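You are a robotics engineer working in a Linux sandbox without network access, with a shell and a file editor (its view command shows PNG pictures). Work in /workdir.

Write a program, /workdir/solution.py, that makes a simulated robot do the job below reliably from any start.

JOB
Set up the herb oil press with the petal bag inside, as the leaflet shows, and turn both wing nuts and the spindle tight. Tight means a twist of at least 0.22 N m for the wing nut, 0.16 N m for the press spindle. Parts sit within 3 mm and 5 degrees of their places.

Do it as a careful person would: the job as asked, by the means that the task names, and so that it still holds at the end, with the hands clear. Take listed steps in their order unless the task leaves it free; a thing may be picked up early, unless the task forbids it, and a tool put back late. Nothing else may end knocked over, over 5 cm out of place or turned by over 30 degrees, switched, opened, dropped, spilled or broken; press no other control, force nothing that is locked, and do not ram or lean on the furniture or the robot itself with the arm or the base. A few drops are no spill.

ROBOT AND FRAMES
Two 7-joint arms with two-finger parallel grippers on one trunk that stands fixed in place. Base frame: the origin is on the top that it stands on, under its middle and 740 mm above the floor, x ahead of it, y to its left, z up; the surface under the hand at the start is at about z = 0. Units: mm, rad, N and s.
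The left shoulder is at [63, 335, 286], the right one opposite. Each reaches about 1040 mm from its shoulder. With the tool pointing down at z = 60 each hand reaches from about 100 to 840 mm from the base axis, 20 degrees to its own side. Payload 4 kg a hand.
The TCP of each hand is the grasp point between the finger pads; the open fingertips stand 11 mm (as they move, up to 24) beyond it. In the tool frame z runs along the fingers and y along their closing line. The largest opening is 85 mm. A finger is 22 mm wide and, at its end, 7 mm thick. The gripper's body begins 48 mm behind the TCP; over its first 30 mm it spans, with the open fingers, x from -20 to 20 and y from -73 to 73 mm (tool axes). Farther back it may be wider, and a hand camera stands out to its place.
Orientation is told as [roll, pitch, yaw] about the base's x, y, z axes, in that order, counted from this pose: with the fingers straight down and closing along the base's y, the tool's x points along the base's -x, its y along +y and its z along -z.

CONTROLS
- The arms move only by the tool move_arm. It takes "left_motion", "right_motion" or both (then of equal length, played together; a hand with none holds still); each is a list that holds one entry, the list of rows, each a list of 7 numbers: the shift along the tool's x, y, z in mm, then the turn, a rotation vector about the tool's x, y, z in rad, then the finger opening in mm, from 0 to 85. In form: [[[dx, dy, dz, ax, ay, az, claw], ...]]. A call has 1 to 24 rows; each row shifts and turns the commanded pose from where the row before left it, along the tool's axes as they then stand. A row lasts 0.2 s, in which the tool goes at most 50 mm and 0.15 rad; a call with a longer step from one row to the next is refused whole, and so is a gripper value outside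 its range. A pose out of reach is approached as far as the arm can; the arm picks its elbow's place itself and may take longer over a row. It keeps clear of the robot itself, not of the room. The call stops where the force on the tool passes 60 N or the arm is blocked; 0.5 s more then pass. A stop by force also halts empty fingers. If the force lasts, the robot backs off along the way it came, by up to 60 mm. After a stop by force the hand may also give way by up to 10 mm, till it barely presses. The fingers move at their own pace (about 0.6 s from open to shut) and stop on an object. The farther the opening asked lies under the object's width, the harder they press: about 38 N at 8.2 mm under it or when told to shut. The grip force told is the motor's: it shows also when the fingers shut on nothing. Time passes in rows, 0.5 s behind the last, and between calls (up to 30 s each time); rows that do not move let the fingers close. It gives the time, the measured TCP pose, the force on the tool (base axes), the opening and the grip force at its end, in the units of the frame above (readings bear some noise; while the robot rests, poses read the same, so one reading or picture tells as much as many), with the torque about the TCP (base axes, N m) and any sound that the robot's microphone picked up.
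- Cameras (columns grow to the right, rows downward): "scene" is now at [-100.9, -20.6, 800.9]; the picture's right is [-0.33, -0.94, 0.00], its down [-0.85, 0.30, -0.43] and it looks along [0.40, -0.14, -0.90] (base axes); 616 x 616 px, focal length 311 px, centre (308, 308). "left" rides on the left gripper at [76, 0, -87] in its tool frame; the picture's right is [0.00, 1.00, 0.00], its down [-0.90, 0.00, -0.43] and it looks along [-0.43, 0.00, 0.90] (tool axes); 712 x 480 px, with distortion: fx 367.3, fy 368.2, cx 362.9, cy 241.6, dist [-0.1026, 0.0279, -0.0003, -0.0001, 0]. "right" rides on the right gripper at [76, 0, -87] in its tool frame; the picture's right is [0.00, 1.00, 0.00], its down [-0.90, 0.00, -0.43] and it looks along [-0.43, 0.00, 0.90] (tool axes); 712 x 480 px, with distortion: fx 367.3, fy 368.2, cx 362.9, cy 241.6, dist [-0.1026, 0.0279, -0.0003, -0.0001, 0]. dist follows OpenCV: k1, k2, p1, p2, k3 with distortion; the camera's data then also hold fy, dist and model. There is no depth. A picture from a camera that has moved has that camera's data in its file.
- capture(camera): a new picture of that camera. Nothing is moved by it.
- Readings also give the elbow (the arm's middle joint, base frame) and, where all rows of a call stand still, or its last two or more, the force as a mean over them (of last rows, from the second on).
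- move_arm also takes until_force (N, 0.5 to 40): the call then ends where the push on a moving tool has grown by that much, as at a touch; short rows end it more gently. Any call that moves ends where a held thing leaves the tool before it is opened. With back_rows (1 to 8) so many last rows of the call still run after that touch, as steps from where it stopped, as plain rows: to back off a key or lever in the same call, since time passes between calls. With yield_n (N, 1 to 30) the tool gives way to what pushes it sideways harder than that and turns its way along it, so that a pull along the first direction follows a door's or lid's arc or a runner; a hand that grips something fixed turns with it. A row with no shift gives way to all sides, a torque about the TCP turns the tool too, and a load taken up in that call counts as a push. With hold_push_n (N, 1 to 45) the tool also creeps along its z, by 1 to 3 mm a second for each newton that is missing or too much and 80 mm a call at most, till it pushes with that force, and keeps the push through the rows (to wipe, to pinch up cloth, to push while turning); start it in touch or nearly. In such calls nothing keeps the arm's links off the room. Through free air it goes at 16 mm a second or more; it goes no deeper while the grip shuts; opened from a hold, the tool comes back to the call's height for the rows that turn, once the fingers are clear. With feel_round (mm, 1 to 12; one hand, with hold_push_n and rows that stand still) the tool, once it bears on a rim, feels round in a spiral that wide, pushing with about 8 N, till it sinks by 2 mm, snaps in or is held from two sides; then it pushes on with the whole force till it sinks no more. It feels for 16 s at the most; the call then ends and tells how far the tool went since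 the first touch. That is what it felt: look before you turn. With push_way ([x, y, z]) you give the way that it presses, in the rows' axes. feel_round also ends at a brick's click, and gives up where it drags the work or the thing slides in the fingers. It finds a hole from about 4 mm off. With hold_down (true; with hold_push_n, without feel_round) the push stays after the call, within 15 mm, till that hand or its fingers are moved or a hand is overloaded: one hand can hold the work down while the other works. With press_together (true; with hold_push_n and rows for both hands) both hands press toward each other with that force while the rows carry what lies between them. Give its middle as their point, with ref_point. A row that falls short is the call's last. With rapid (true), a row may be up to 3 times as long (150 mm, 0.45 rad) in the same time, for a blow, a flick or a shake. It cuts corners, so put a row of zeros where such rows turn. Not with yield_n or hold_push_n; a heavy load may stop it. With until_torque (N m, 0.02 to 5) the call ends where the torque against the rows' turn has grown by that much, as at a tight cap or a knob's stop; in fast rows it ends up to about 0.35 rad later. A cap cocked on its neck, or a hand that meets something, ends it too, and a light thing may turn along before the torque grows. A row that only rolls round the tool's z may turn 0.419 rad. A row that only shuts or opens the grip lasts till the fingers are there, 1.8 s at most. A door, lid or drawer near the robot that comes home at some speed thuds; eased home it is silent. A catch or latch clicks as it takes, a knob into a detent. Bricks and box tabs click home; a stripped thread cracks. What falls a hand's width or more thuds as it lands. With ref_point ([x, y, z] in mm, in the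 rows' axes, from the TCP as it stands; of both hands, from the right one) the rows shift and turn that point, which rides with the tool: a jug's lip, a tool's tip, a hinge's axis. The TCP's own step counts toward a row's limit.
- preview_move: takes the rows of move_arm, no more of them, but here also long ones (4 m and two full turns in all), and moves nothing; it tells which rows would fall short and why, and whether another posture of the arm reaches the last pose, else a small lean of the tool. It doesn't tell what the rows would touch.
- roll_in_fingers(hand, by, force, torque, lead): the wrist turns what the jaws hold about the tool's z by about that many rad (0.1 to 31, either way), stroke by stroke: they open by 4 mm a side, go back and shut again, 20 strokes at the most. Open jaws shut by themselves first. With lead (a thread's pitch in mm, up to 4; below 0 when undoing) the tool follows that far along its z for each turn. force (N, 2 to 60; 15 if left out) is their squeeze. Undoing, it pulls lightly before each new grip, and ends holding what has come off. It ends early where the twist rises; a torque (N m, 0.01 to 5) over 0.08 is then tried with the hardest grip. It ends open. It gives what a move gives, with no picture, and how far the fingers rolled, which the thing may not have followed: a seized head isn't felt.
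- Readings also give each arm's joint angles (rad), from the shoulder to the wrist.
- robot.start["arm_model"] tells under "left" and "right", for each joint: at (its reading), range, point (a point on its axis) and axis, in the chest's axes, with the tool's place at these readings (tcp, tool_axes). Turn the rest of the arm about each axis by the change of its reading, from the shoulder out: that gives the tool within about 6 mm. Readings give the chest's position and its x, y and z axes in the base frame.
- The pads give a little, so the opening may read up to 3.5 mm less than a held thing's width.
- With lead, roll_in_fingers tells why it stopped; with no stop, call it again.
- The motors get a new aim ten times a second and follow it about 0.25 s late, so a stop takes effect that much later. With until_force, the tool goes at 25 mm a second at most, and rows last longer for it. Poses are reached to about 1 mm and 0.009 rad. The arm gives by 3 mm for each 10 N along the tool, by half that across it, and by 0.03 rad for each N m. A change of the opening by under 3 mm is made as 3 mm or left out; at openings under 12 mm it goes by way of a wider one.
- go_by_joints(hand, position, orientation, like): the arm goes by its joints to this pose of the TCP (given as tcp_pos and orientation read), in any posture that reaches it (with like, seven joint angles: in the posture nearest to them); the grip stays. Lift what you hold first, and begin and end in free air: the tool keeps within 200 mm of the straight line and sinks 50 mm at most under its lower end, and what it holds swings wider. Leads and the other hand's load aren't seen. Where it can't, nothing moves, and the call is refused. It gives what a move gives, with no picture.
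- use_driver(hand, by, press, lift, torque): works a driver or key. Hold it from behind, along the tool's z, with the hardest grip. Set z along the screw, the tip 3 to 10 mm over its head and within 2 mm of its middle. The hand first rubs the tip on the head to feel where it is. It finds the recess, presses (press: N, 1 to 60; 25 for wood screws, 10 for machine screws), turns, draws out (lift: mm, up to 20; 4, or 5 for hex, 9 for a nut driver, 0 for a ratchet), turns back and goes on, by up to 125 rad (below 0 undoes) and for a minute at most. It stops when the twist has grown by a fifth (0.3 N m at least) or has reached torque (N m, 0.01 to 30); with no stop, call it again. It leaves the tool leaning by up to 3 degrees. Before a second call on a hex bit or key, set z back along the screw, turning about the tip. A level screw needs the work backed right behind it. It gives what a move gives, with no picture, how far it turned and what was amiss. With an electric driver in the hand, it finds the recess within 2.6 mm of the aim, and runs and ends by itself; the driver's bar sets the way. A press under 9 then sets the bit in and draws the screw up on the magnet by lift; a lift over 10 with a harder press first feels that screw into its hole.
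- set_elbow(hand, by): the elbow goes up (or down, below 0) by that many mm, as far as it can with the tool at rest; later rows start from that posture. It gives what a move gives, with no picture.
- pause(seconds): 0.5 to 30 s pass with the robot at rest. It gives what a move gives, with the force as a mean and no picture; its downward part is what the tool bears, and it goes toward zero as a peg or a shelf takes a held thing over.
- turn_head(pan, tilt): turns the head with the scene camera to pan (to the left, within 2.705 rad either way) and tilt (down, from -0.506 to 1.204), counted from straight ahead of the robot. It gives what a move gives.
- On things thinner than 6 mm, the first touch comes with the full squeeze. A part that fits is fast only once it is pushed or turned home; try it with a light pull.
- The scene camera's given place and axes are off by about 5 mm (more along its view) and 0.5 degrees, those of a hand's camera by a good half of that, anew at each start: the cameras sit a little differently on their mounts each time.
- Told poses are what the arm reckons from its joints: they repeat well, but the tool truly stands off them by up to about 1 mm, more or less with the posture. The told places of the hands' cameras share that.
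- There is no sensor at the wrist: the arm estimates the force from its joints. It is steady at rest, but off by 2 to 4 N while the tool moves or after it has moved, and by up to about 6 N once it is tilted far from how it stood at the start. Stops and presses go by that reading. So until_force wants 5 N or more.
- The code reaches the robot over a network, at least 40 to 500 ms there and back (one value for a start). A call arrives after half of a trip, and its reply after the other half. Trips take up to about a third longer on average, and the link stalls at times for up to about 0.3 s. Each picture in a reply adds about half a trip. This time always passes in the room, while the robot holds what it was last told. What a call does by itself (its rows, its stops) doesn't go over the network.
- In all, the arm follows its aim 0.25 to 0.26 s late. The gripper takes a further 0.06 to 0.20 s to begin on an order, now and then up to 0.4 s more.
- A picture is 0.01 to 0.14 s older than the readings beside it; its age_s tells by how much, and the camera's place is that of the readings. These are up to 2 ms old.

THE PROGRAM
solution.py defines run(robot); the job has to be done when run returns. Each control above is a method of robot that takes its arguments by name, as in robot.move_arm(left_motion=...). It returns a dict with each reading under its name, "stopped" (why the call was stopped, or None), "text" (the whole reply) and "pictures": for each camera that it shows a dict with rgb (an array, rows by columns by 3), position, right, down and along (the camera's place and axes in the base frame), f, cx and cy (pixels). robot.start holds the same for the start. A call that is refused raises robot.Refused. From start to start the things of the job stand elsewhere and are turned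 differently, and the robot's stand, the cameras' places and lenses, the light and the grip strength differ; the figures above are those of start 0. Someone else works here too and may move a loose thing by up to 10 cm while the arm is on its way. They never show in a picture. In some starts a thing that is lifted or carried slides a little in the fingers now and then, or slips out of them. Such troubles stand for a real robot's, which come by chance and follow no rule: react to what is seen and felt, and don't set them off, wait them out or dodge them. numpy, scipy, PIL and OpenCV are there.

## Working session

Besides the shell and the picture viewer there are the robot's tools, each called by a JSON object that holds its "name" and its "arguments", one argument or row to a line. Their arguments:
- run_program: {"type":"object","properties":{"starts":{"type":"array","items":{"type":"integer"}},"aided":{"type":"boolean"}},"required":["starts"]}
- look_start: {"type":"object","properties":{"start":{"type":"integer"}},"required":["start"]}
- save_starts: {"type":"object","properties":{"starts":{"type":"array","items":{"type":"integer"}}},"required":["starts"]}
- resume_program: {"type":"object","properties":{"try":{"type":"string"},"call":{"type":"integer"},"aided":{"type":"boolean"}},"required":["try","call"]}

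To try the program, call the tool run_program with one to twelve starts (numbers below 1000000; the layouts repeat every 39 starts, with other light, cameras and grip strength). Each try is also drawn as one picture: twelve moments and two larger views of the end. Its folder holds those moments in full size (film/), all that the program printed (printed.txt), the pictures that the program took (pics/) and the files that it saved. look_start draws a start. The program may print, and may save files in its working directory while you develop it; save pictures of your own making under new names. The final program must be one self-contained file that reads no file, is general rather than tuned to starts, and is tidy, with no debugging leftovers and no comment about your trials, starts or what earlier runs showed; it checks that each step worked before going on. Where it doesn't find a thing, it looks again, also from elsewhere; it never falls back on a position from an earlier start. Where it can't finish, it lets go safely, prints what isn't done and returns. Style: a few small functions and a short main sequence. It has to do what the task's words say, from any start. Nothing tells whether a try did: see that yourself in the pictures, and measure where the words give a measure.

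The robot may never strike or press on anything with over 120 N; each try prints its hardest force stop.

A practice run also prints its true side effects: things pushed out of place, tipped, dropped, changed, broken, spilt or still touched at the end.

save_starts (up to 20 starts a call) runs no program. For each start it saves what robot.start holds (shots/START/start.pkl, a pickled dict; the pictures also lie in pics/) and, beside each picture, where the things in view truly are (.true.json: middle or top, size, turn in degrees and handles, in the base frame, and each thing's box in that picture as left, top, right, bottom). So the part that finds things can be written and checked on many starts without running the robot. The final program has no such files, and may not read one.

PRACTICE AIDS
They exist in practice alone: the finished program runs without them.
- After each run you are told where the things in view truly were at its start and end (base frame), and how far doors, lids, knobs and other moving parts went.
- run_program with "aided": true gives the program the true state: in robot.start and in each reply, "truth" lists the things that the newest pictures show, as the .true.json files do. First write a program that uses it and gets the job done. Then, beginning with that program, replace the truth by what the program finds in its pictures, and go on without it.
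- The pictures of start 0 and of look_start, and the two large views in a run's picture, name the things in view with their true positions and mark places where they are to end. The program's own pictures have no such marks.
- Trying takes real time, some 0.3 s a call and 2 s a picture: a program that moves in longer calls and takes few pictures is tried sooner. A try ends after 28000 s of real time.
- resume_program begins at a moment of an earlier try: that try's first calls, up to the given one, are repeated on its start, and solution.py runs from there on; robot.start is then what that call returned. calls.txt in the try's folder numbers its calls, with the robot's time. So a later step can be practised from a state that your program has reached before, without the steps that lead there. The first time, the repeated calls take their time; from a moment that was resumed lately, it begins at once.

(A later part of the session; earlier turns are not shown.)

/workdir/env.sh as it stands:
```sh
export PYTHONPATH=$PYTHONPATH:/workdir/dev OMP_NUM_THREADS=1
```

```bash
cd /workdir && cat src/03_vision.py
```

```text
# ---------------------------------------------------------------- pictures

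EDGE_BINS = 8
IN_PLACE = np.zeros((1, 3))
CHANCE = 0.35      # about this share of a misplaced model's edges meets an edge all the same
WOOD = (0.21, 0.32)
PALETTE = {        # the logarithms of red / green, green / blue and brightness against the table's, and their spreads
    "wood": ((0, 0, -0.05), (0.05, 0.07, 0.25)),
    "board": ((-0.27, -0.25, -0.08), (0.05, 0.06, 0.22)),
    "white": ((-0.2, -0.3, 0.54), (0.05, 0.06, 0.2)),
    "dark": ((-0.22, -0.27, -0.9), (0.05, 0.06, 0.3)),
    "brown": ((0.01, -0.15, -0.85), (0.06, 0.07, 0.3)),
    "green": ((-0.49, -0.14, -0.35), (0.07, 0.06, 0.3)),
    "yellow": ((0.04, 0.45, -0.3), (0.08, 0.16, 0.4)),
}


def hand_model(tool, opening):
    """What of a hand hides things from its camera."""
    tip, y = fingertip(opening), opening / 2
    sides = [prism for side in (-1, 1) for prism in (block(26, 16, tip - 45, tip + 1.5, y=side * (y + 7)),
                                                     block(42, 70, -100, tip - 36, y=side * (y + 32)))]
    return Thing("hand", tool, [*sides, block(44, 90, -100, -46)])


class View:
    """A picture without distortion, and where it was taken from."""

    def __init__(self, picture, mount=None, hand=None):
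        axes = Rotation.from_matrix(np.c_[picture["right"], picture["down"], picture["along"]]).as_matrix()
        self.told, self.mount, self.hand = pose(picture["position"], axes), pose() if mount is None else mount, hand
        self.focal = np.array([picture["f"], picture.get("fy", picture["f"])])
        self.centre = np.array([picture["cx"], picture["cy"]]) - 0.5
        lens = np.c_[np.r_[np.diag(self.focal), [[0, 0]]], [*self.centre, 1]]
        self.rgb = cv2.undistort(np.float32(picture["rgb"]), lens, np.array(picture.get("dist", [0] * 5), float))
        self.smooth = cv2.GaussianBlur(self.rgb, (0, 0), 0.8)
        self.size = np.array(self.rgb.shape[1::-1])

    @property
    def pose(self):
        return self.told @ self.mount

    @property
    def eye(self):
        return self.pose[:3, 3]

    def project(self, points):
        local = (points - self.eye) @ self.pose[:3, :3]
        return local[..., :2] / np.maximum(local[..., 2:], 1) * self.focal + self.centre

    def slopes(self, points):
        """How the pixels of points change as the points move: 2 x 3 numbers for each."""
        return np.stack([self.project(points + 0.5 * axis) - self.project(points - 0.5 * axis) for axis in (X, Y, Z)], -1)

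    def shows(self, points, things=()):
        """Which points are in the picture and not behind the hand or one of the things."""
        pixels = self.project(points)
        shown = ((pixels > 4) & (pixels < self.size - 5)).all(-1)
        for thing in [*things, *filter(None, [self.hand])]:
            shown[shown] = ~thing.hides(points[shown], self.eye)
        return shown

    def uncovered(self, room):
        """Which pixels look onto the table past the hand and the known things."""
        columns, rows = (np.arange(1.5, size, 4) for size in self.size)
        rays = np.c_[(grid(columns, rows) - self.centre) / self.focal, np.ones(len(columns) * len(rows))] @ self.pose[:3, :3].T
        points = self.eye + rays * self.eye[2] / np.maximum(-rays[:, 2:], 0.2)
        shown = (self.shows(points, room.obstacles()) & (room.to_walls(points) > 5)).reshape(len(columns), -1)
        return cv2.resize(cv2.erode(np.float32(shown.T), np.ones((3, 3))), tuple(self.size))

    def sample(self, image, pixels):
        flat = np.float32(pixels).reshape(-1, pixels.shape[-2], 2)
        values = cv2.remap(image, flat, None, cv2.INTER_LINEAR, borderMode=cv2.BORDER_REPLICATE)
        return values.reshape(pixels.shape[:-1] + image.shape[2:])

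    @cached_property
    def colours(self):
        """Each pixel's place in the palette, which is counted from the table's colour in this picture."""
        tones = np.log(self.smooth + 12) @ np.float32([(1, 0, 1 / 3), (-1, 1, 1 / 3), (0, -1, 1 / 3)])
        table = grid(np.arange(0, 620, 12), np.arange(-600, 600, 12), [0])
        samples, wood = self.sample(tones, self.project(table[self.shows(table), None]))[:, 0], np.array([*WOOD, 5])
        for reach in (0.17, 0.1):
            near = np.linalg.norm(samples[:, :2] - wood[:2], axis=1) < reach
            wood = np.median(samples[near], 0) if near.sum() > 10 else wood
        return np.argmin([(((tones - np.float32(wood + tone)) / np.float32(spread)) ** 2).sum(-1)
                          for tone, spread in PALETTE.values()], 0).astype(np.uint8)

    def coloured(self, colour):
        return np.float32(self.colours == list(PALETTE).index(colour))

    @cached_property
    def edginess(self):
        """For each direction across an edge, how sure it is (0 to 1) that a pixel lies on such an edge."""
        dx, dy = (cv2.Scharr(self.smooth, -1, *order) / 32 for order in ((1, 0), (0, 1)))
        xx, yy, xy = (dx * dx).mean(2), (dy * dy).mean(2), (dx * dy).mean(2)
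        strength = np.sqrt(xx + yy) / (cv2.blur(self.smooth.mean(2), (5, 5)) + 40)
        strength = np.maximum(strength - 0.6 * cv2.blur(strength, (7, 7)), 0)
        sure = strength ** 2 / (strength ** 2 + 0.016 ** 2)
        across = np.arctan2(2 * xy, xx - yy)
        return np.array([sure * np.exp(2.5 * (np.cos(across - angle) - 1))
                         for angle in np.arange(EDGE_BINS, dtype=np.float32) * np.float32(2 * np.pi / EDGE_BINS)])


def seen_edges(thing, frames, view, others=()):
    """For each frame: the middles of the thing's edge pieces, their normals in the picture, and their weights.

    A weight is the piece's visible length in pixels; a crease between two visible faces counts for less.
    """
    eyes, lines, creased = moved(inverse(frames), [view.eye]), [], []
    for prism in thing.prisms:
        lines.append(prism.edges(eyes[:, 0]))
        creased.append(prism.distance(lines[-1].mean(2) + unit(lines[-1].mean(2) - eyes)) < -0.01)
    lines = np.concatenate(lines, 1)
    middles, ends = lines.mean(2), [view.project(moved(frames, lines[:, :, end])) for end in (0, 1)]
    points = moved(frames, middles)
    shown = ~np.any([prism.hides(middles, eyes) for prism in thing.prisms], 0)
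    shown[shown] = view.shows(points[shown], others)
    along = ends[1] - ends[0]
    return points, unit(along[..., ::-1] * (1, -1)), np.linalg.norm(along, axis=-1) * shown * np.where(np.hstack(creased), 0.2, 1)


def edge_bins(normals):
    return np.round(np.arctan2(normals[..., 1], normals[..., 0]) * EDGE_BINS / np.pi).astype(int) % EDGE_BINS


def edge_support(thing, frames, shifts, views, others, slack):
    """For each frame and shift, the length of the model's edges that have an edge within `slack` mm, and of all in view."""
    found, length = np.zeros((len(frames), len(shifts))), np.full((len(frames), 1), 1e-6)
    middle = moved(frames, [thing.centre]).mean((0, 1))
    for view in views:
        points, normals, weights = seen_edges(thing, frames, view, others)
        if not weights.any():
            continue
        keep = np.argsort(-weights, axis=1)[:, :(weights > 0).sum(1).max()]
        pixels, bins, weights = (values[np.arange(len(frames))[:, None], keep] for values in
                                 (np.clip(view.project(points), 0, view.size - 1), edge_bins(normals), weights))
        slopes = view.slopes(middle)
        steps, scale = np.round(shifts @ slopes.T).astype(int), np.linalg.norm(slopes, 2)
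        reach, pad = int(np.clip(round(slack * scale), 1, 6)), np.abs(steps).max() + 1
        low, high = pixels.min((0, 1)).astype(int), pixels.max((0, 1)).astype(int) + 2 * pad + 1
        window = np.pad(view.edginess[:, max(low[1] - pad, 0):high[1] - pad, max(low[0] - pad, 0):high[0] - pad],
                        [(0, 0), *((max(pad - low[i], 0), pad + 1) for i in (1, 0))])
        window = np.array([cv2.blur(cv2.dilate(layer, np.ones((2 * reach + 1,) * 2, np.uint8)), (3, 3)) for layer in window])
        columns, rows = np.moveaxis(np.round(pixels).astype(int) - low + pad, -1, 0)
        index = (bins * window.shape[1] + rows) * window.shape[2] + columns
        values = window.ravel()[index[:, None] + (steps @ (1, window.shape[2]))[:, None]]
        found += (values @ np.float32(weights)[..., None])[..., 0] / scale
        length += weights.sum(1, keepdims=True) / scale
    return found, length


def edge_offsets(view, pixels, normals, reach):
    """How far along their normals from pixels the picture's nearest clear edge lies, and how clear it is."""
    offsets = np.arange(-reach - 1.5, reach + 1.6, 0.5)
    colours = view.sample(view.smooth, pixels[:, None] + offsets[:, None] * normals[:, None])
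    contrast = np.linalg.norm(colours[:, 2:] - colours[:, :-2], axis=-1)
    before, here, after, offsets = contrast[:, :-2], contrast[:, 1:-1], contrast[:, 2:], offsets[2:-2]
    sure = here / (here + 0.05 * (colours.mean((1, 2))[:, None] + 40))
    merit = np.where((here >= before) & (here > after), sure ** 3 * np.exp(-1.5 * (offsets / reach) ** 2), 0)
    best = np.arange(len(pixels)), merit.argmax(1)
    between = 0.25 * (after - before)[best] / np.maximum((2 * here - before - after)[best], 1e-6)
    return offsets[best[1]] + np.clip(between, -0.25, 0.25), sure[best] ** 3 * (merit[best] > 0)


FREE, UPRIGHT, FLAT = np.eye(6), np.eye(6)[[0, 1, 2, 5]], np.eye(6)[[0, 1, 5]]


def refine(thing, frame, views, others=(), freedom=FREE):
    """Moves a frame till the model's edges lie on the pictures'; `freedom` has the twists about its middle that are allowed."""
    for slack in (4.5, 3.3, 2.5, 1.8, 1.3, 1, 0.8):
        middle, found = moved(frame, [thing.centre])[0], []
        for view in views:
            points, normals, lengths = (values[0] for values in seen_edges(thing, frame[None], view, others))
            points, normals, lengths = points[lengths > 0], normals[lengths > 0], lengths[lengths > 0]
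            if len(points):
                reach = np.clip(slack * np.linalg.norm(view.slopes(middle), 2), 1.5, 10)
                pulls = (normals[:, None] @ view.slopes(points))[:, 0]
                offsets, sure = edge_offsets(view, view.project(points), normals, reach)
                found.append((np.c_[pulls, np.cross(points - middle, pulls) / 20] @ freedom.T, offsets,
                              sure * lengths, np.full(len(points), reach)))
        if not found:
            break
        (rows, offsets, weights, reaches), step = map(np.concatenate, zip(*found)), np.zeros(len(freedom))
        for strictness in (1, 2, 3):
            weighted = rows.T * (weights / (1 + (strictness * (offsets - rows @ step) / reaches) ** 2) ** 2)
            step = np.linalg.solve(weighted @ rows + 0.3 * np.eye(len(freedom)), weighted @ offsets)
        twist = step @ freedom
        frame = pose(middle + twist[:3], twist[3:] / 20) @ pose(-middle) @ frame
    return frame


def grid(*axes):
    return np.stack(np.meshgrid(*axes, indexing="ij"), -1).reshape(-1, len(axes))


def evidence(found, length):
    return found - CHANCE * length


def best_frames(thing, frames, shifts, views, others, slack, count):
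    """The frames that fit the pictures best, each at its best shift, as (evidence, frame)."""
    merits = evidence(*edge_support(thing, frames, shifts, views, others, slack))
    return [(merits[i].max(), pose(shifts[merits[i].argmax()]) @ frames[i]) for i in np.argsort(-merits.max(1))[:count]]


def support(thing, views, others=()):
    """The share of the thing's visible edges that the pictures show where the model has them."""
    found, length = edge_support(thing, thing.pose[None], IN_PLACE, views, others, 0.7)
    return float(found[0, 0] / length[0, 0])


def best_fit(thing, guesses, views, others=(), freedom=FREE):
    """The thing at that one of the rated guesses which fits best once refined."""
    fits = np.array([refine(thing, frame, views, others, freedom) for _, frame in guesses])
    return thing.at(best_frames(thing, fits, IN_PLACE, views, others, 0.7, 1)[0][1])


def calibrate(views, base):
    """Finds how a hand's camera truly sits on its mount, and where the base is, from views of it all round."""
    marks, steps = base.corners[[0, 1, 2, 3, -1, -56 * 3 - 1]], np.arange(-33, 34, 3)
    for _ in range(2):
        starts = np.array([base.pose @ pose(z * Z, yaw * Z) for z in (-8, 0, 8) for yaw in (-0.05, 0, 0.05)])
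        fits = [best_fit(base, best_frames(base, starts, grid(steps, steps, [0]), [view], (), 1.5, 3), [view]) for view in views]
        seen = [(view.told, inverse(view.pose) @ fit.pose) for view, fit in zip(views, fits) if support(fit, [view]) > 0.72]
        if len(seen) < 3:
            return False

        def unpacked(x):
            return pose(x[:3], x[3:6] / 100), base.pose @ pose((*x[6:8], 0), x[8] / 100 * Z)

        def misses(x):
            mount, frame = unpacked(x)
            apart_by = [moved(told @ mount @ local, marks) - moved(frame, marks) for told, local in seen]
            return np.r_[np.ravel(apart_by), 0.05 * x[:3], 0.5 * x[3:6]]

        result = least_squares(misses, np.zeros(9), loss="soft_l1")
        views[0].mount[:], base.pose = unpacked(result.x)
        if len(seen) == len(views) and np.abs(result.fun[:-6]).max() < 2:
            break
    return np.abs(result.fun[:-6]).max() < 3


LEANING, LYING = [(0.33, 0)], [(1.2, 0), (1.57, 0)]
ATTITUDES = {                                           # how things come to rest: tilt, and spin about their own axis
    "dish": [(0, 0), *LEANING, (np.pi, 0)],
    "cylinder": [(0, 0), *LEANING, *LYING],
    "bag": [(0, 0), *LEANING, *LYING],
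    "piston": [(0, 0), *LEANING, (1.6, 0), (1.95, 0)],
    "sleeve": [(0, 0), *LYING],
    "crossbar": [(0, 0), (0.15, 0), (0.3, 0), (0.35, np.pi / 2), (1.57, np.pi / 2)],
    "nut": [(0, 0), (np.pi, 0), *((tilt, np.pi / 2 + roll) for tilt in (1.2, 1.57, 1.9) for roll in (-0.3, 0.3))],
    "spindle": [(0, 0), (1.15, 0.52), (1.33, 0.52), (1.33, 0), (1.55, 0.52), (np.pi, 0)],
}


def search(kind, spot, views, others):
    """The thing of this kind that fits the pictures best with its coloured part about a spot on the table."""
    thing, guesses = Thing(kind, pose()), []
    steps = 3 * (np.arange(-8, 9) if kind == "cylinder" else np.arange(-5, 6))
    shifts = grid(steps, steps, (0, BOARD_TOP, 17)[:2 + (kind == "crossbar")])
    marked = np.vstack([prism.corners for prism in thing.prisms if prism.colour]).mean(0)
    for tilt, spin in ATTITUDES[kind]:
        count = 1 if np.sin(tilt) < 0.01 and all(prism.round for prism in thing.prisms) else int(np.clip(thing.radius, 24, 72))
        turns = Rotation.from_euler("ZYZ", grid(np.arange(count) * 2 * np.pi / count, [tilt], [spin])).as_matrix()
        frames = np.array([pose((*(spot[:2] - (turn @ marked)[:2]), -(thing.corners @ turn[2]).min()), turn) for turn in turns])
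        guesses += best_frames(thing, frames, shifts, views, others, 1.8, 2)
    guesses = sorted(guesses, key=lambda guess: -guess[0])[:10]
    for _ in range(int(thing.radius / 22)):
        guesses = best_frames(thing, np.array([frame for _, frame in guesses]), grid(steps, steps, [0]), views, others, 1.8, 10)
    return best_fit(thing, guesses[:6], views, others)


def likely_spots(kind, views, room):
    """Places on the table where the views agree on the kind's colour, or on detail that no known thing explains."""
    model = Thing(kind, pose())
    colour = next(prism.colour for prism in model.prisms if prism.colour)
    axes = np.arange(60, room.back, 4), np.arange(room.right, room.left, 4), (18, 35, 75)
    points, sums = grid(*axes).reshape(len(axes[0]), -1, 3), 0
    for view in views:
        unknown = view.uncovered(room)
        cue = view.coloured(colour) + cv2.blur(view.edginess.max(0), (5, 5))
        sums = sums + view.sample(np.dstack([cue * unknown, unknown]), view.project(points))
    sums = sums.reshape(len(axes[0]), -1, 3, 2)
    blur = min(model.radius, 50) / 10
    rating = ndimage.gaussian_filter(sums[..., 0] / (sums[..., 1] + 1), (blur, blur, 0)).max(2)
    peaks = np.argwhere(rating == ndimage.maximum_filter(rating, 7))
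    peaks = sorted(peaks, key=lambda peak: -rating[tuple(peak)])[:7]
    return [(rating[i, j], np.array([axes[0][i], axes[1][j], 20.0])) for i, j in peaks]


def best_rectangles(top_view, size, count=1):
    """The poses of rectangles inside which a top view of the table is high, and around which it is low."""
    reach = int(np.hypot(*size) / 8) + 8
    cells, ratings = 4 * grid(*[np.arange(-reach, reach + 1)] * 2), []
    yaws = np.arange(-np.pi / 2, np.pi / 2, 0.05)
    for yaw in yaws:
        beyond = (np.abs(cells @ pose(turn=yaw * Z)[:2, :2]) - np.divide(size, 2)).max(1).reshape(2 * reach + 1, -1)
        inside, around = (beyond < 0) & (beyond > -40), (beyond > 0) & (beyond < 20)
        ratings.append(cv2.filter2D(top_view, -1, inside / inside.sum() - around / around.sum()))
    ratings, found = np.array(ratings), []
    for _ in range(count):
        turn, i, j = np.unravel_index(ratings.argmax(), ratings.shape)
        found.append(pose(TOP_VIEW[i, j], yaws[turn] * Z))
        ratings[:, np.linalg.norm(TOP_VIEW - TOP_VIEW[i, j], axis=-1) < min(size)] = -np.inf
    return found


TOP_VIEW = grid(np.arange(0, 900, 4), np.arange(-900, 900, 4), [5]).reshape(225, 450, 3)


def read_scene(view):
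    """The table's edges, the press base, the boards and the leaflet, from a picture of the head's camera."""
    wood, board, green = (view.sample(view.coloured(colour), view.project(TOP_VIEW)) for colour in ("wood", "board", "green"))
    patches = ndimage.label(ndimage.binary_opening(wood > 0.5, iterations=2))[0]
    table = TOP_VIEW[np.bincount(patches.ravel())[patches] * (patches > 0) > 1200]
    (_, right, _), (back, left, _) = np.percentile(table, (0.3, 99.7), axis=0)
    things = [Thing("base", raised(best_rectangles(green, (180, 120))[0], -5))]
    things += [Thing("board", raised(frame, -5)) for frame in best_rectangles(board - wood, (270, 240), 2)]
    leaflet, steps = Thing("leaflet", pose()), np.arange(-15, 16, 6)
    frames = np.array([pose((x, y, 0), yaw * Z) for x, y, yaw in grid(np.arange(back - 85, 380, -36), np.arange(right + 200, left - 200, 36), (-0.1, 0, 0.1))])
    things.append(best_fit(leaflet, best_frames(leaflet, frames, grid(steps, steps, [0]), [view], (), 5, 4), [view], (), FLAT))
    return Room(things, back, right, left)


def nearest_views(views, spot, room, count=3):
    """The views that show a spot best."""
    shown = [view for view in views if view.shows(spot + 20 * np.array([X, -X, Y, -Y]), room.all("column", "leaflet")).all()]
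    return sorted(shown, key=lambda view: np.linalg.norm(view.eye - spot) + 3 * np.linalg.norm((view.eye - spot)[:2]))[:count]


def refit(thing, views, room, span, freedom=FLAT):
    """The thing at the place within a span of its last one where it fits the pictures best."""
    others, steps = room.obstacles(thing), np.linspace(-span, span, 11)
    starts = np.array([thing.pose @ pose(turn=yaw * Z) for yaw in np.linspace(-0.4, 0.4, 5) * span / thing.radius])
    return best_fit(thing, best_frames(thing, starts, grid(steps, steps, [0]), views, others, span / 8, 3), views, others, freedom)


def find_fixtures(views, room):
    """Fits the boards and the leaflet closely, and finds the board that bears the spindle's holder and the pegs."""
    for thing in room.all("board", "leaflet"):
        thing.pose = refit(thing, views, room, 40 if thing.kind == "leaflet" else 15).pose
    frames = np.array([board.pose @ pose(turn=yaw * Z) for board in room.all("board") for yaw in (0, np.pi)])
    frame = best_frames(Thing("pegs", pose()), frames, IN_PLACE, views, room.obstacles(), 1.5, 1)[0][1]
    room.things += [Thing("pegs", frame), Thing("holder", frame @ HOLDER)]


PARTS = {"crossbar": 1, "dish": 1, "piston": 1, "bag": 1, "nut": 2, "cylinder": 1, "spindle": 1, "sleeve": 2}
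FAIR = {"bag": 0.4, "spindle": 0.52, "sleeve": 0.66}      # the least support of a true fit, where it isn't 0.58


def convincing(fit, views, room, share=1.0, instead_of=None):
    return support(fit, views, room.obstacles(instead_of)) > share * FAIR.get(fit.kind, 0.58)


def identify(room, views):
    """Adds to the room those of the missing parts that the pictures show."""
    for kind, count in PARTS.items():
        for _ in range(count - len(room.all(kind))):
            fits = []
            for rating, spot in likely_spots(kind, views, room):
                near = nearest_views(views, spot, room)
                thing = near and search(kind, spot, near, room.obstacles())
                if thing and convincing(thing, near, room) and distance(room.obstacles(), thing.middle[None])[0] > 0:
                    fits.append((support(thing, near, room.obstacles()) + 0.3 * rating, thing))
                    if convincing(thing, near, room, 1.22):
                        break
            room.things += [thing for _, thing in sorted(fits, key=lambda fit: fit[0])[-1:]]


def merit(thing, views, room, without):
    return best_frames(thing, thing.pose[None], IN_PLACE, views, room.obstacles(without), 0.7, 1)[0][0]


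def fit_closely(thing, views, room):
    """The pose at which a part fits close pictures best; quite upright, if it is nearly so."""
    others = room.obstacles(thing)
    marked = moved(thing.pose, np.vstack([prism.corners for prism in thing.prisms if prism.colour])).mean(0)
    fits = [refit(thing, views, room, 6, FREE), search(thing.kind, marked, views, others)]
    best = max(fits, key=lambda fit: merit(fit, views, room, thing))
    frame = turned_over(best) if thing.kind in REVERSIBLE and best.pose[2, 2] < 0 else best.pose
    if frame[2, 2] > 0.93:
        erect = pose(best.middle, np.arctan2(frame[1, 0], frame[0, 0]) * Z) @ pose(-thing.centre)
        erect = thing.at(refine(thing, erect, views, others, UPRIGHT))
        if merit(erect, views, room, thing) > 0.93 * merit(best, views, room, thing):
            return erect.pose
    return frame
```

```bash
cd /workdir && cat dev/hooks.py; cat lg.sh build.sh; cat dev/offline.py; cat /tmp/t10.py /tmp/all10.sh
```

```text
import sys, time, traceback, pickle, builtins; sys.path.insert(0,'/workdir/dev')
from harness import Log, print as say
from data import KIND
cv2.setNumThreads(1)
np.set_printoptions(precision=1,suppress=True,linewidth=200)
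G=globals(); R=[None]; ROOM=[None]
def vs(thing,frame=None):
    tr=[t for t in R[0].truth or [] if KIND.get(t['name'])==thing.kind]; th=thing if frame is None else thing.at(frame)
    tilt=np.degrees(np.arccos(np.clip(th.pose[2,2],-1,1)))
    if not tr: return f'{th.middle} t{tilt:.0f}'
    t=min(tr,key=lambda t:np.linalg.norm(th.middle-t['centre']))
    return f"{th.middle.round()} err{th.middle-t['centre']} t{tilt:.0f}/{t['tilt']:.0f}"
def hook(name,after=None,before=None):
    f=G[name]
    def g(*a,**k):
        t=time.process_time(); b=before(*a,**k) if before else None
        r=f(*a,**k)
        try:
            m=after(r,b,*a,**k) if after else ''
            if m is not None: say(f'{name} #{R[0].n} {m} [{time.process_time()-t:.0f}s]')
        except Exception: say(traceback.format_exc())
        return r
    G[name]=g
def ready(room,b,*a):
    ROOM[0]=room
    return ' '.join(f'{t.kind[:3]}{t.middle.round().astype(int)}' for t in room.loose(*PARTS))+' mounts '+str([np.r_[a.mount[:3,3],np.degrees(rotation(a.mount))] for a in room.arms])
hook('get_ready',ready)
hook('next_move',lambda m,b,*a: f"{m.load.thing.kind} {m.purpose} {m.cost:.0f} {m.load.arm.name} w{m.load.hold.width}/{m.load.opening} tilt {np.degrees(lean(m.load.origin@m.load.grasp)):.0f}>{np.degrees(lean(m.place@m.load.grasp)):.0f} to {m.place[:3,3].round()}")
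hook('inspect',lambda v,b,room,arm,th: f'{th.kind} {vs(th)} moved {np.linalg.norm(b-th.middle):.1f} sup {support(th,v,room.obstacles(th)):.2f}',lambda room,arm,th: th.middle)
hook('pick',lambda r,b,room,load,v: f'op {load.arm.load.opening} {vs(load.thing,load.arm.tool@inverse(load.arm.load.grasp))}')
hook('check_grasp',lambda r,b,room,arm,v: f'{vs(arm.load.thing)} sup {support(arm.load.thing,[v],room.obstacles(arm.load.thing)):.2f}'+(f' SLID {(inverse(b)@arm.load.grasp)[:3,3]} {np.degrees(rotation(inverse(b)@arm.load.grasp))}' if b is not arm.load.grasp else ''),lambda room,arm,v: arm.load.grasp)
hook('sight_base',lambda r,b,room,v: f'{vs(room.base)} by {room.base.middle-b} sup {support(room.base,[v],room.obstacles(room.base)):.2f}',lambda room,v: room.base.middle)
hook('lower',lambda r,b,arm,place,mouth: f'calls {R[0].n-b} off {(arm.tool@inverse(arm.load.grasp))[:3,3]-place[:3,3]} F{arm.read("force")} {vs(arm.load.thing,arm.tool@inverse(arm.load.grasp))}',lambda *a: R[0].n)
hook('confirm',lambda r,b,room,arm,th,step,h: f'{vs(th)} local {(inverse(place_for(room,step,h))@th.pose)[:3,3]}')
hook('turn_nut',lambda r,b,arm: f'calls {R[0].n-b}',lambda arm: R[0].n)
hook('twist_rises',lambda r,b,arm: f'{r} calls {R[0].n-b} T {arm.read("torque")[2]:.2f}',lambda arm: R[0].n)
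hook('turn_spindle',lambda r,b,arm,p: f'calls {R[0].n-b}',lambda *a: R[0].n)
hook('look_again',lambda r,b,room,*a: ' '.join(f'{t.kind[:3]}{t.middle.round().astype(int)}' for t in room.loose(*PARTS)))
hook('find_base',lambda r,b,room: vs(room.base))
def dump(room,step):
    pickle.dump(dict(n=R[0].n,step=STEPS.index(step),things=[(t.kind,t.pose,t in room.fitted) for t in room.things],walls=(room.back,room.right,room.left),mounts=[a.mount for a in room.arms],openings=[a.opening for a in room.arms],start={k:v for k,v in R[0].start.items() if k!='pictures'}),open(f'state_{R[0].n:04d}.pkl','wb'))
hook('advance',lambda *a: None,dump)
hook('carry_out',lambda r,b,room,step: f"==== {step.kind} done t={R[0].last['time_s']} real={time.time()-R[0].t0:.0f}")
_init=Trouble.__init__
def _told(self,*a):
    _init(self,*a); say(f'TROUBLE #{R[0].n}: {a[0]} @',' < '.join(f.name for f in traceback.extract_stack()[-2:-12:-1] if f.name not in ('g','run','<module>'))[:90])
Trouble.__init__=_told
_run=run
def run(robot):
    R[0]=Log(robot)
    try: _run(R[0])
    except Exception: say(traceback.format_exc()); builtins.print('CRASH',traceback.format_exc()[-300:])
#!/bin/bash
# lg.sh rundir-prefix : hook lines only
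for d in runs/$1*; do echo "## $d"; grep -v '^  #' $d/log.txt | cut -c1-${2:-200}; done
#!/bin/bash
# build.sh [dev files]: src/0*.py (+ dev files) -> solution.py
cd /workdir; cat src/0*.py "$@" > solution.py; python3 -c "import ast;ast.parse(open('solution.py').read())"; wc -l solution.py
import sys,pickle,types; sys.path.insert(0,'/workdir/dev')
from lib import *
import lib
fits={**pickle.load(open('/tmp/fits0.pkl','rb')),**pickle.load(open('/tmp/fits1.pkl','rb'))}
def put(arm,tool):
    r=dict(arm.reading); r[arm.name+'_tcp_pos']=tool[:3,3]; r[arm.name+'_orientation']=Rotation.from_matrix((tool@inverse(DOWN))[:3,:3]).as_euler('xyz'); r[arm.name+'_joint angles']=[0]*6+[arm.side*arm.joints(tool)[5]]; arm.reading=r
def room_of(n,upto=0):
    d=[d for d in fits if d.endswith(f'start{n}')][0]
    L=log(d); robot=types.SimpleNamespace(start=L[0][2]); things=[Thing(*t) for t in fits[d][1]]; by=things[0].pose[1,3]
    room=Room(things,things[0].pose[0,3]+400,by-590,by+590,[Arm(robot,h) for h in('left','right')])
    for t in room.loose(*PARTS):
        if t.kind in REVERSIBLE and t.pose[2,2]<0: t.pose=turned_over(t)
        if lean(t.pose)<.2 and t.pose[2,2]>0: t.pose=pose(t.middle,np.arctan2(t.pose[1,0],t.pose[0,0])*Z)@pose(-t.centre)
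    for step in STEPS[:upto]:
        th=room.loose(step.kind)[0]; th.pose=place_for(room,step,step.seat); room.fitted.append(th)
    for a in room.arms: put(a,a.home)
    return room
from offline import *
import os
for n in [int(x) for x in sys.argv[1:]]:
    room=room_of(n); o=str(n); t0=time.time(); worst=0; room.things+=[]
    for step in STEPS:
        w=f' | {step.kind[:3]}'; odd=False; room.tried.clear()
        for i in range(3):
            for a in room.arms: put(a,a.home); a.load=None
            stage='p'
            try:
                t1=time.time(); m=next_move(room,room.loose(step.kind),step); purpose,cost,ld,place=m.purpose,m.cost-DETOURS[m.purpose],m.load,m.place; th=ld.thing; w+=f' {np.degrees(np.arccos(th.pose[2,2])):.0f}:'*(i==0); worst=max(worst,time.time()-t1); a=ld.arm; th.pose=ld.origin; tool=th.pose@ld.grasp
                w+=f" {'' if purpose=='fit' else purpose[:2]}{a.name[0].upper()}{np.degrees(lean(tool)):.0f}>{np.degrees(lean(place@ld.grasp)):.0f}"+('n' if ld.opening<ld.hold.width+9 else '')+(f'({cost:.0f})')
                odd|=purpose!='fit' or cost>10 or lean(th.pose)>.5; stage='v'
                v=viewpoint(room,a,th,[]); put(a,v); a.opening=ld.opening; stage='a'; room.way(a,backed(tool,45)); put(a,raised(tool,45)); a.load=ld; a.opening=ld.hold.width; stage='c'
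                room.way(a,raised(place@ld.grasp,30+(step.mouth-step.rest)*(purpose=='fit')+28*(purpose=='stand' and th.kind=='spindle')))
            except Trouble as e: w+=f' !!{stage}:{e}'; purpose='fit'; odd=True; th=room.loose(step.kind)[0]
            if purpose=='fit': break
            th.pose=place
        th.pose=place_for(room,step,step.seat); room.fitted.append(th); o+=w*bool(odd)
    print(o.replace('0>0',''),f'{time.time()-t0:.0f}s {worst:.0f}',flush=True)
. /workdir/env.sh; python3 /tmp/t10.py 0 1 2 3 4 5 6 > /tmp/o0 2>&1 & python3 /tmp/t10.py 9 12 14 16 18 19 21 27 > /tmp/o1 2>&1; wait; cat /tmp/o0 /tmp/o1
```

```bash
cd /workdir && ./lg.sh 021 170 | grep "^##\|pick\|spindle" | grep -v "get_ready\|look_again" | cut -c1-130 | head -90; . ./env.sh; cat dev/harness.py | head -50
```

```text
## runs/021_start1
pick #54 op 4.8 [198. 254.  67.] err[0.9 0.8 0.2] t0/0 [0s]
pick #72 op 58.0 [371. 385.  86.] err[0.3 0.4 0.2] t0/0 [0s]
pick #94 op 46.0 [427. 287.  67.] err[-0.3  0.3  0.1] t76/79 [0s]
pick #113 op 45.2 [450. 317.  66.] err[-0.3 -1.1 -0.9] t96/79 [0s]
pick #132 op 44.8 [451. 377.  63.] err[1.1 0.5 0.2] t0/180 [0s]
pick #152 op 20.0 [342. 188.  76.] err[ 0.1  0.2 -1. ] t0/1 [0s]
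pick #173 op 18.0 [ 262. -284.   80.] err[ 0.9  0.7 -0.3] t0/1 [0s]
pick #195 op 17.2 [ 311. -120.   53.] err[-0.  -0.5 -0.3] t90/90 [0s]
pick #221 op 30.0 [ 344. -393.   66.] err[ 0.4 -0.3  0.4] t12/12 [0s]
pick #240 op 18.0 [ 188. -278.   66.] err[ 0.4 -0.2  0.4] t0/0 [0s]
pick #295 op 41.6 [ 291. -320.   63.] err[ 0.   0.4 -0.2] t90/90 [1s]
pick #315 op 18.0 [ 450. -402.   56.] err[ 0.6 -0.6 -0. ] t0/0 [0s]
next_move #360 spindle stand 18 right w45/61 tilt 26>60 to [ 358. -238.    9.] [2s]
inspect #369 spindle [ 388. -285.   20.] err[-0.3 -0.3  0.1] t80/83 moved 0.9 sup 0.59 [1s]
next_move #369 spindle stand 17 right w45/61 tilt 26>60 to [ 358. -238.    9.] [2s]
pick #376 op 45.6 [ 387. -285.   65.] err[-0.3 -0.4  0.5] t84/83 [0s]
next_move #416 spindle shift 23 right w45/61 tilt 9>9 to [ 502. -377.   16.] [9s]
inspect #420 spindle [ 388. -285.   19.] err[ 0.9 -0.3 -0.8] t78/83 moved 0.9 sup 0.60 [1s]
next_move #420 spindle stand 18 right w41/57 tilt 26>60 to [ 358. -238.    9.] [2s]
TROUBLE #426: the fingers did not get the spindle @ pick < bring < advance < carry_out
next_move #456 spindle stand 20 right w45/61 tilt 27>60 to [ 358. -238.    9.] [1s]
inspect #465 spindle [ 388. -283.   19.] err[ 0.5 -0.  -1. ] t81/83 moved 2.1 sup 0.59 [1s]
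next_move #465 spindle stand 18 right w45/61 tilt 26>60 to [ 358. -238.    9.] [2s]
pick #473 op 45.2 [ 387. -283.   65.] err[ 0.3  0.5 -0.3] t85/83 [0s]
next_move #482 spindle fit 3 right w41/57 tilt 0>0 to [238.   3. 120.] [0s]
inspect #487 spindle [ 358. -238.   51.] err[-0.7  0.3 -0.1] t2/0 moved 0.8 sup 0.52 [1s]
next_move #487 spindle fit 2 right w41/57 tilt 2>0 to [238.   3. 120.] [0s]
TROUBLE #496: the fingers did not get the spindle @ pick < bring < advance < carry_out
next_move #527 spindle fit 5 right w41/57 tilt 2>0 to [238.   3. 120.] [0s]
inspect #534 spindle [ 359. -238.   51.] err[ 0.8 -0.6  0.1] t0/0 moved 1.2 sup 0.53 [1s]
next_move #534 spindle fit 4 right w41/57 tilt 0>0 to [238.   3. 120.] [0s]
TROUBLE #541: the fingers did not get the spindle @ pick < bring < advance < carry_out
next_move #571 spindle fit 7 right w41/57 tilt 0>0 to [238.   3. 120.] [0s]
inspect #575 spindle [ 359. -237.   51.] err[ 1.3 -0.5 -0.1] t2/0 moved 0.5 sup 0.51 [1s]
next_move #575 spindle fit 6 right w41/57 tilt 2>0 to [238.   3. 120.] [0s]
TROUBLE #584: the fingers did not get the spindle @ pick < bring < advance < carry_out
next_move #613 spindle fit 9 right w41/57 tilt 2>0 to [238.   2. 120.] [0s]
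inspect #618 spindle [ 358. -238.   51.] err[0.3 0.  0. ] t0/0 moved 1.2 sup 0.53 [1s]
next_move #618 spindle fit 8 right w41/57 tilt 0>0 to [238.   2. 120.] [0s]
TROUBLE #626: the fingers did not get the spindle @ pick < bring < advance < carry_out
next_move #656 spindle fit 11 right w41/57 tilt 0>0 to [238.   2. 120.] [0s]
inspect #660 spindle [ 359. -237.   51.] err[ 0.5 -0.2  0. ] t0/0 moved 0.7 sup 0.53 [1s]
next_move #660 spindle fit 10 right w41/57 tilt 0>0 to [238.   2. 120.] [0s]
TROUBLE #668: the fingers did not get the spindle @ pick < bring < advance < carry_out
## runs/021_start27
pick #52 op 4.8 [281. 297.  68.] err[-0.3  0.3  0.7] t0/0 [0s]
pick #108 op 57.4 [303. 380.  85.] err[ 0.6 -0.1 -0.8] t0/0 [0s]
pick #127 op 43.7 [466. 495.  68.] err[-0.4 -0.5  0.1] t80/100 [0s]
pick #152 op 20.0 [402. 269.  76.] err[ 0.1 -0.6 -0.7] t1/0 [0s]
pick #175 op 17.8 [ 403. -123.   78.] err[ 0.5 -0.4  0.1] t0/0 [0s]
pick #196 op 18.1 [ 389. -270.   80.] err[ 1.7 -0.3  0.6] t0/1 [0s]
pick #217 op 30.0 [ 374. -309.   69.] err[ 1.3  0.5 -0.1] t0/0 [0s]
pick #237 op 41.4 [ 437. -260.   64.] err[1.5 0.1 0.2] t91/90 [0s]
pick #256 op 41.4 [ 570. -373.   55.] err[ 0.1 -0.5  1.2] t89/90 [0s]
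pick #277 op 18.1 [ 571. -344.   57.] err[0.3 0.1 0.3] t0/0 [0s]
pick #339 op 20.0 [ 419. -166.   62.] err[1.2 0.  0.3] t91/90 [0s]
pick #360 op 41.4 [ 570. -374.   54.] err[ 0.8 -0.8 -0.2] t89/90 [0s]
pick #381 op 18.1 [ 572. -343.   57.] err[ 1.1  0.3 -0.2] t0/0 [0s]
next_move #424 spindle stand 12 right w45/61 tilt 44>22 to [ 460. -187.    9.] [5s]
inspect #432 spindle [ 488. -101.   21.] err[ 1.1 -1.3  0.5] t66/67 moved 4.4 sup 0.66 [1s]
next_move #432 spindle stand 12 right w45/61 tilt 36>30 to [ 459. -188.    9.] [6s]
pick #439 op 45.5 [ 487. -101.   66.] err[ 0.1 -0.8  0.1] t66/67 [0s]
next_move #445 spindle fit 3 right w41/57 tilt 0>0 to [327.  46. 121.] [0s]
inspect #449 spindle [ 459. -188.   51.] err[ 0.8 -0.7 -0.1] t0/0 moved 1.8 sup 0.56 [1s]
next_move #449 spindle fit 2 right w41/57 tilt 0>0 to [327.  46. 121.] [0s]
TROUBLE #458: the fingers did not get the spindle @ pick < bring < advance < carry_out
next_move #489 spindle fit 4 right w41/57 tilt 0>0 to [326.  45. 121.] [0s]
inspect #494 spindle [ 458. -187.   51.] err[ 1.4 -0.3  0.1] t0/0 moved 0.6 sup 0.54 [1s]
next_move #494 spindle fit 4 right w41/57 tilt 0>0 to [326.  45. 121.] [0s]
TROUBLE #500: the fingers did not get the spindle @ pick < bring < advance < carry_out
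next_move #529 spindle fit 6 left w41/57 tilt 0>0 to [326.  45. 121.] [0s]
inspect #534 spindle [ 458. -187.   51.] err[-0.2 -0.3 -0. ] t0/0 moved 0.7 sup 0.54 [1s]
next_move #534 spindle fit 6 left w41/57 tilt 0>0 to [326.  45. 121.] [0s]
TROUBLE #541: the fingers did not get the spindle @ pick < bring < advance < carry_out
next_move #570 spindle fit 6 right w41/57 tilt 0>0 to [326.  45. 121.] [0s]
inspect #576 spindle [ 459. -189.   51.] err[ 0.5 -1.   0.2] t0/0 moved 2.7 sup 0.53 [1s]
next_move #576 spindle fit 6 right w41/57 tilt 0>0 to [326.  45. 121.] [0s]
TROUBLE #585: the fingers did not get the spindle @ pick < bring < advance < carry_out
next_move #615 spindle fit 8 left w41/57 tilt 0>0 to [326.  45. 121.] [0s]
inspect #621 spindle [ 459. -188.   51.] err[-0.2  0.1  0.1] t0/0 moved 1.3 sup 0.54 [1s]
next_move #621 spindle fit 8 left w41/57 tilt 0>0 to [326.  45. 121.] [0s]
TROUBLE #628: the fingers did not get the spindle @ pick < bring < advance < carry_out
next_move #658 spindle fit 8 right w41/57 tilt 0>0 to [326.  45. 121.] [0s]
inspect #663 spindle [ 461. -187.   53.] err[1.7 1.1 1.7] t0/0 moved 2.1 sup 0.50 [1s]
next_move #663 spindle fit 7 right w41/57 tilt 0>0 to [326.  45. 121.] [0s]
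TROUBLE #670: the fingers did not get the spindle @ pick < bring < advance < carry_out
next_move #699 spindle fit 10 left w41/57 tilt 0>0 to [326.  45. 121.] [0s]
inspect #706 spindle [ 459. -187.   51.] err[ 0.2  0.6 -0.1] t0/0 moved 2.1 sup 0.58 [1s]
next_move #706 spindle fit 10 left w41/57 tilt 0>0 to [326.  45. 121.] [0s]
"""dev only: wraps the robot, logs calls and truth"""
import time,pickle,numpy as np,builtins
OUT=open("log.txt","a")
def print(*a,**k): builtins.print(*a,file=OUT,flush=True)
class Log:
    def __init__(s,robot):
        s.r=robot; s.start=robot.start; s.Refused=robot.Refused; s.n=0; s.t0=time.time(); s.truth=robot.start.get('truth'); s.f=open('log.pkl','wb'); s.last=robot.start
        pickle.dump(('start',{},{k:v for k,v in robot.start.items() if k!='pictures'}),s.f)
    def __getattr__(s,name):
        def f(**k):
            s.n+=1; t=time.time()
            try: r=getattr(s.r,name)(**k)
            except s.Refused as e: print(f'  #{s.n} {name} REFUSED {e}'); raise
            if r.get('truth'): s.truth=r['truth']
            pickle.dump((name,k,{a:(b if a!='pictures' else {c:{x:y for x,y in p.items() if x!='rgb'} for c,p in b.items()}) for a,b in r.items()}),s.f); s.f.flush()
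            h=k.get('hand') or ('left' if 'left_motion' in k else 'right')
            if 'time_s' in r:
                s.last=r; rows=k.get(h+'_motion'); opt={a:(np.round(b,2).tolist() if not isinstance(b,str) else b) for a,b in k.items() if 'motion' not in a and a!='hand'}
                extra={a:b for a,b in r.items() if not a.startswith(('left','right','chest','head','time','text','truth','pictures','stopped'))}
                print(f"  #{s.n} t{r['time_s']} {h[0]} {name if name!='move_arm' else len(rows[0])} {opt or ''} p{r[h+'_tcp_pos']} o{r[h+'_orientation']} F{r[h+'_force']} Tz{r[h+'_torque'][2]} op{rows[0][-1][6] if rows else ''}/{r[h+'_opening']} g{r[h+'_grasp_force']} q{np.round(r[h+'_joint angles'],1).tolist()} {r['stopped'] or ''} {extra or ''} [{time.time()-t:.1f}|{time.time()-s.t0:.0f}]".replace(', ',','),flush=True)
            else: print(f"  #{s.n} {name} {k.get('camera','')} {r['text'][:200] if name!='capture' else ''} [{time.time()-t:.1f}]",flush=True)
            return r
        return f
    def true(s,word):
        return [(t['centre'],t['yaw'],t['tilt']) for t in s.truth or [] if word in t['name']]
```

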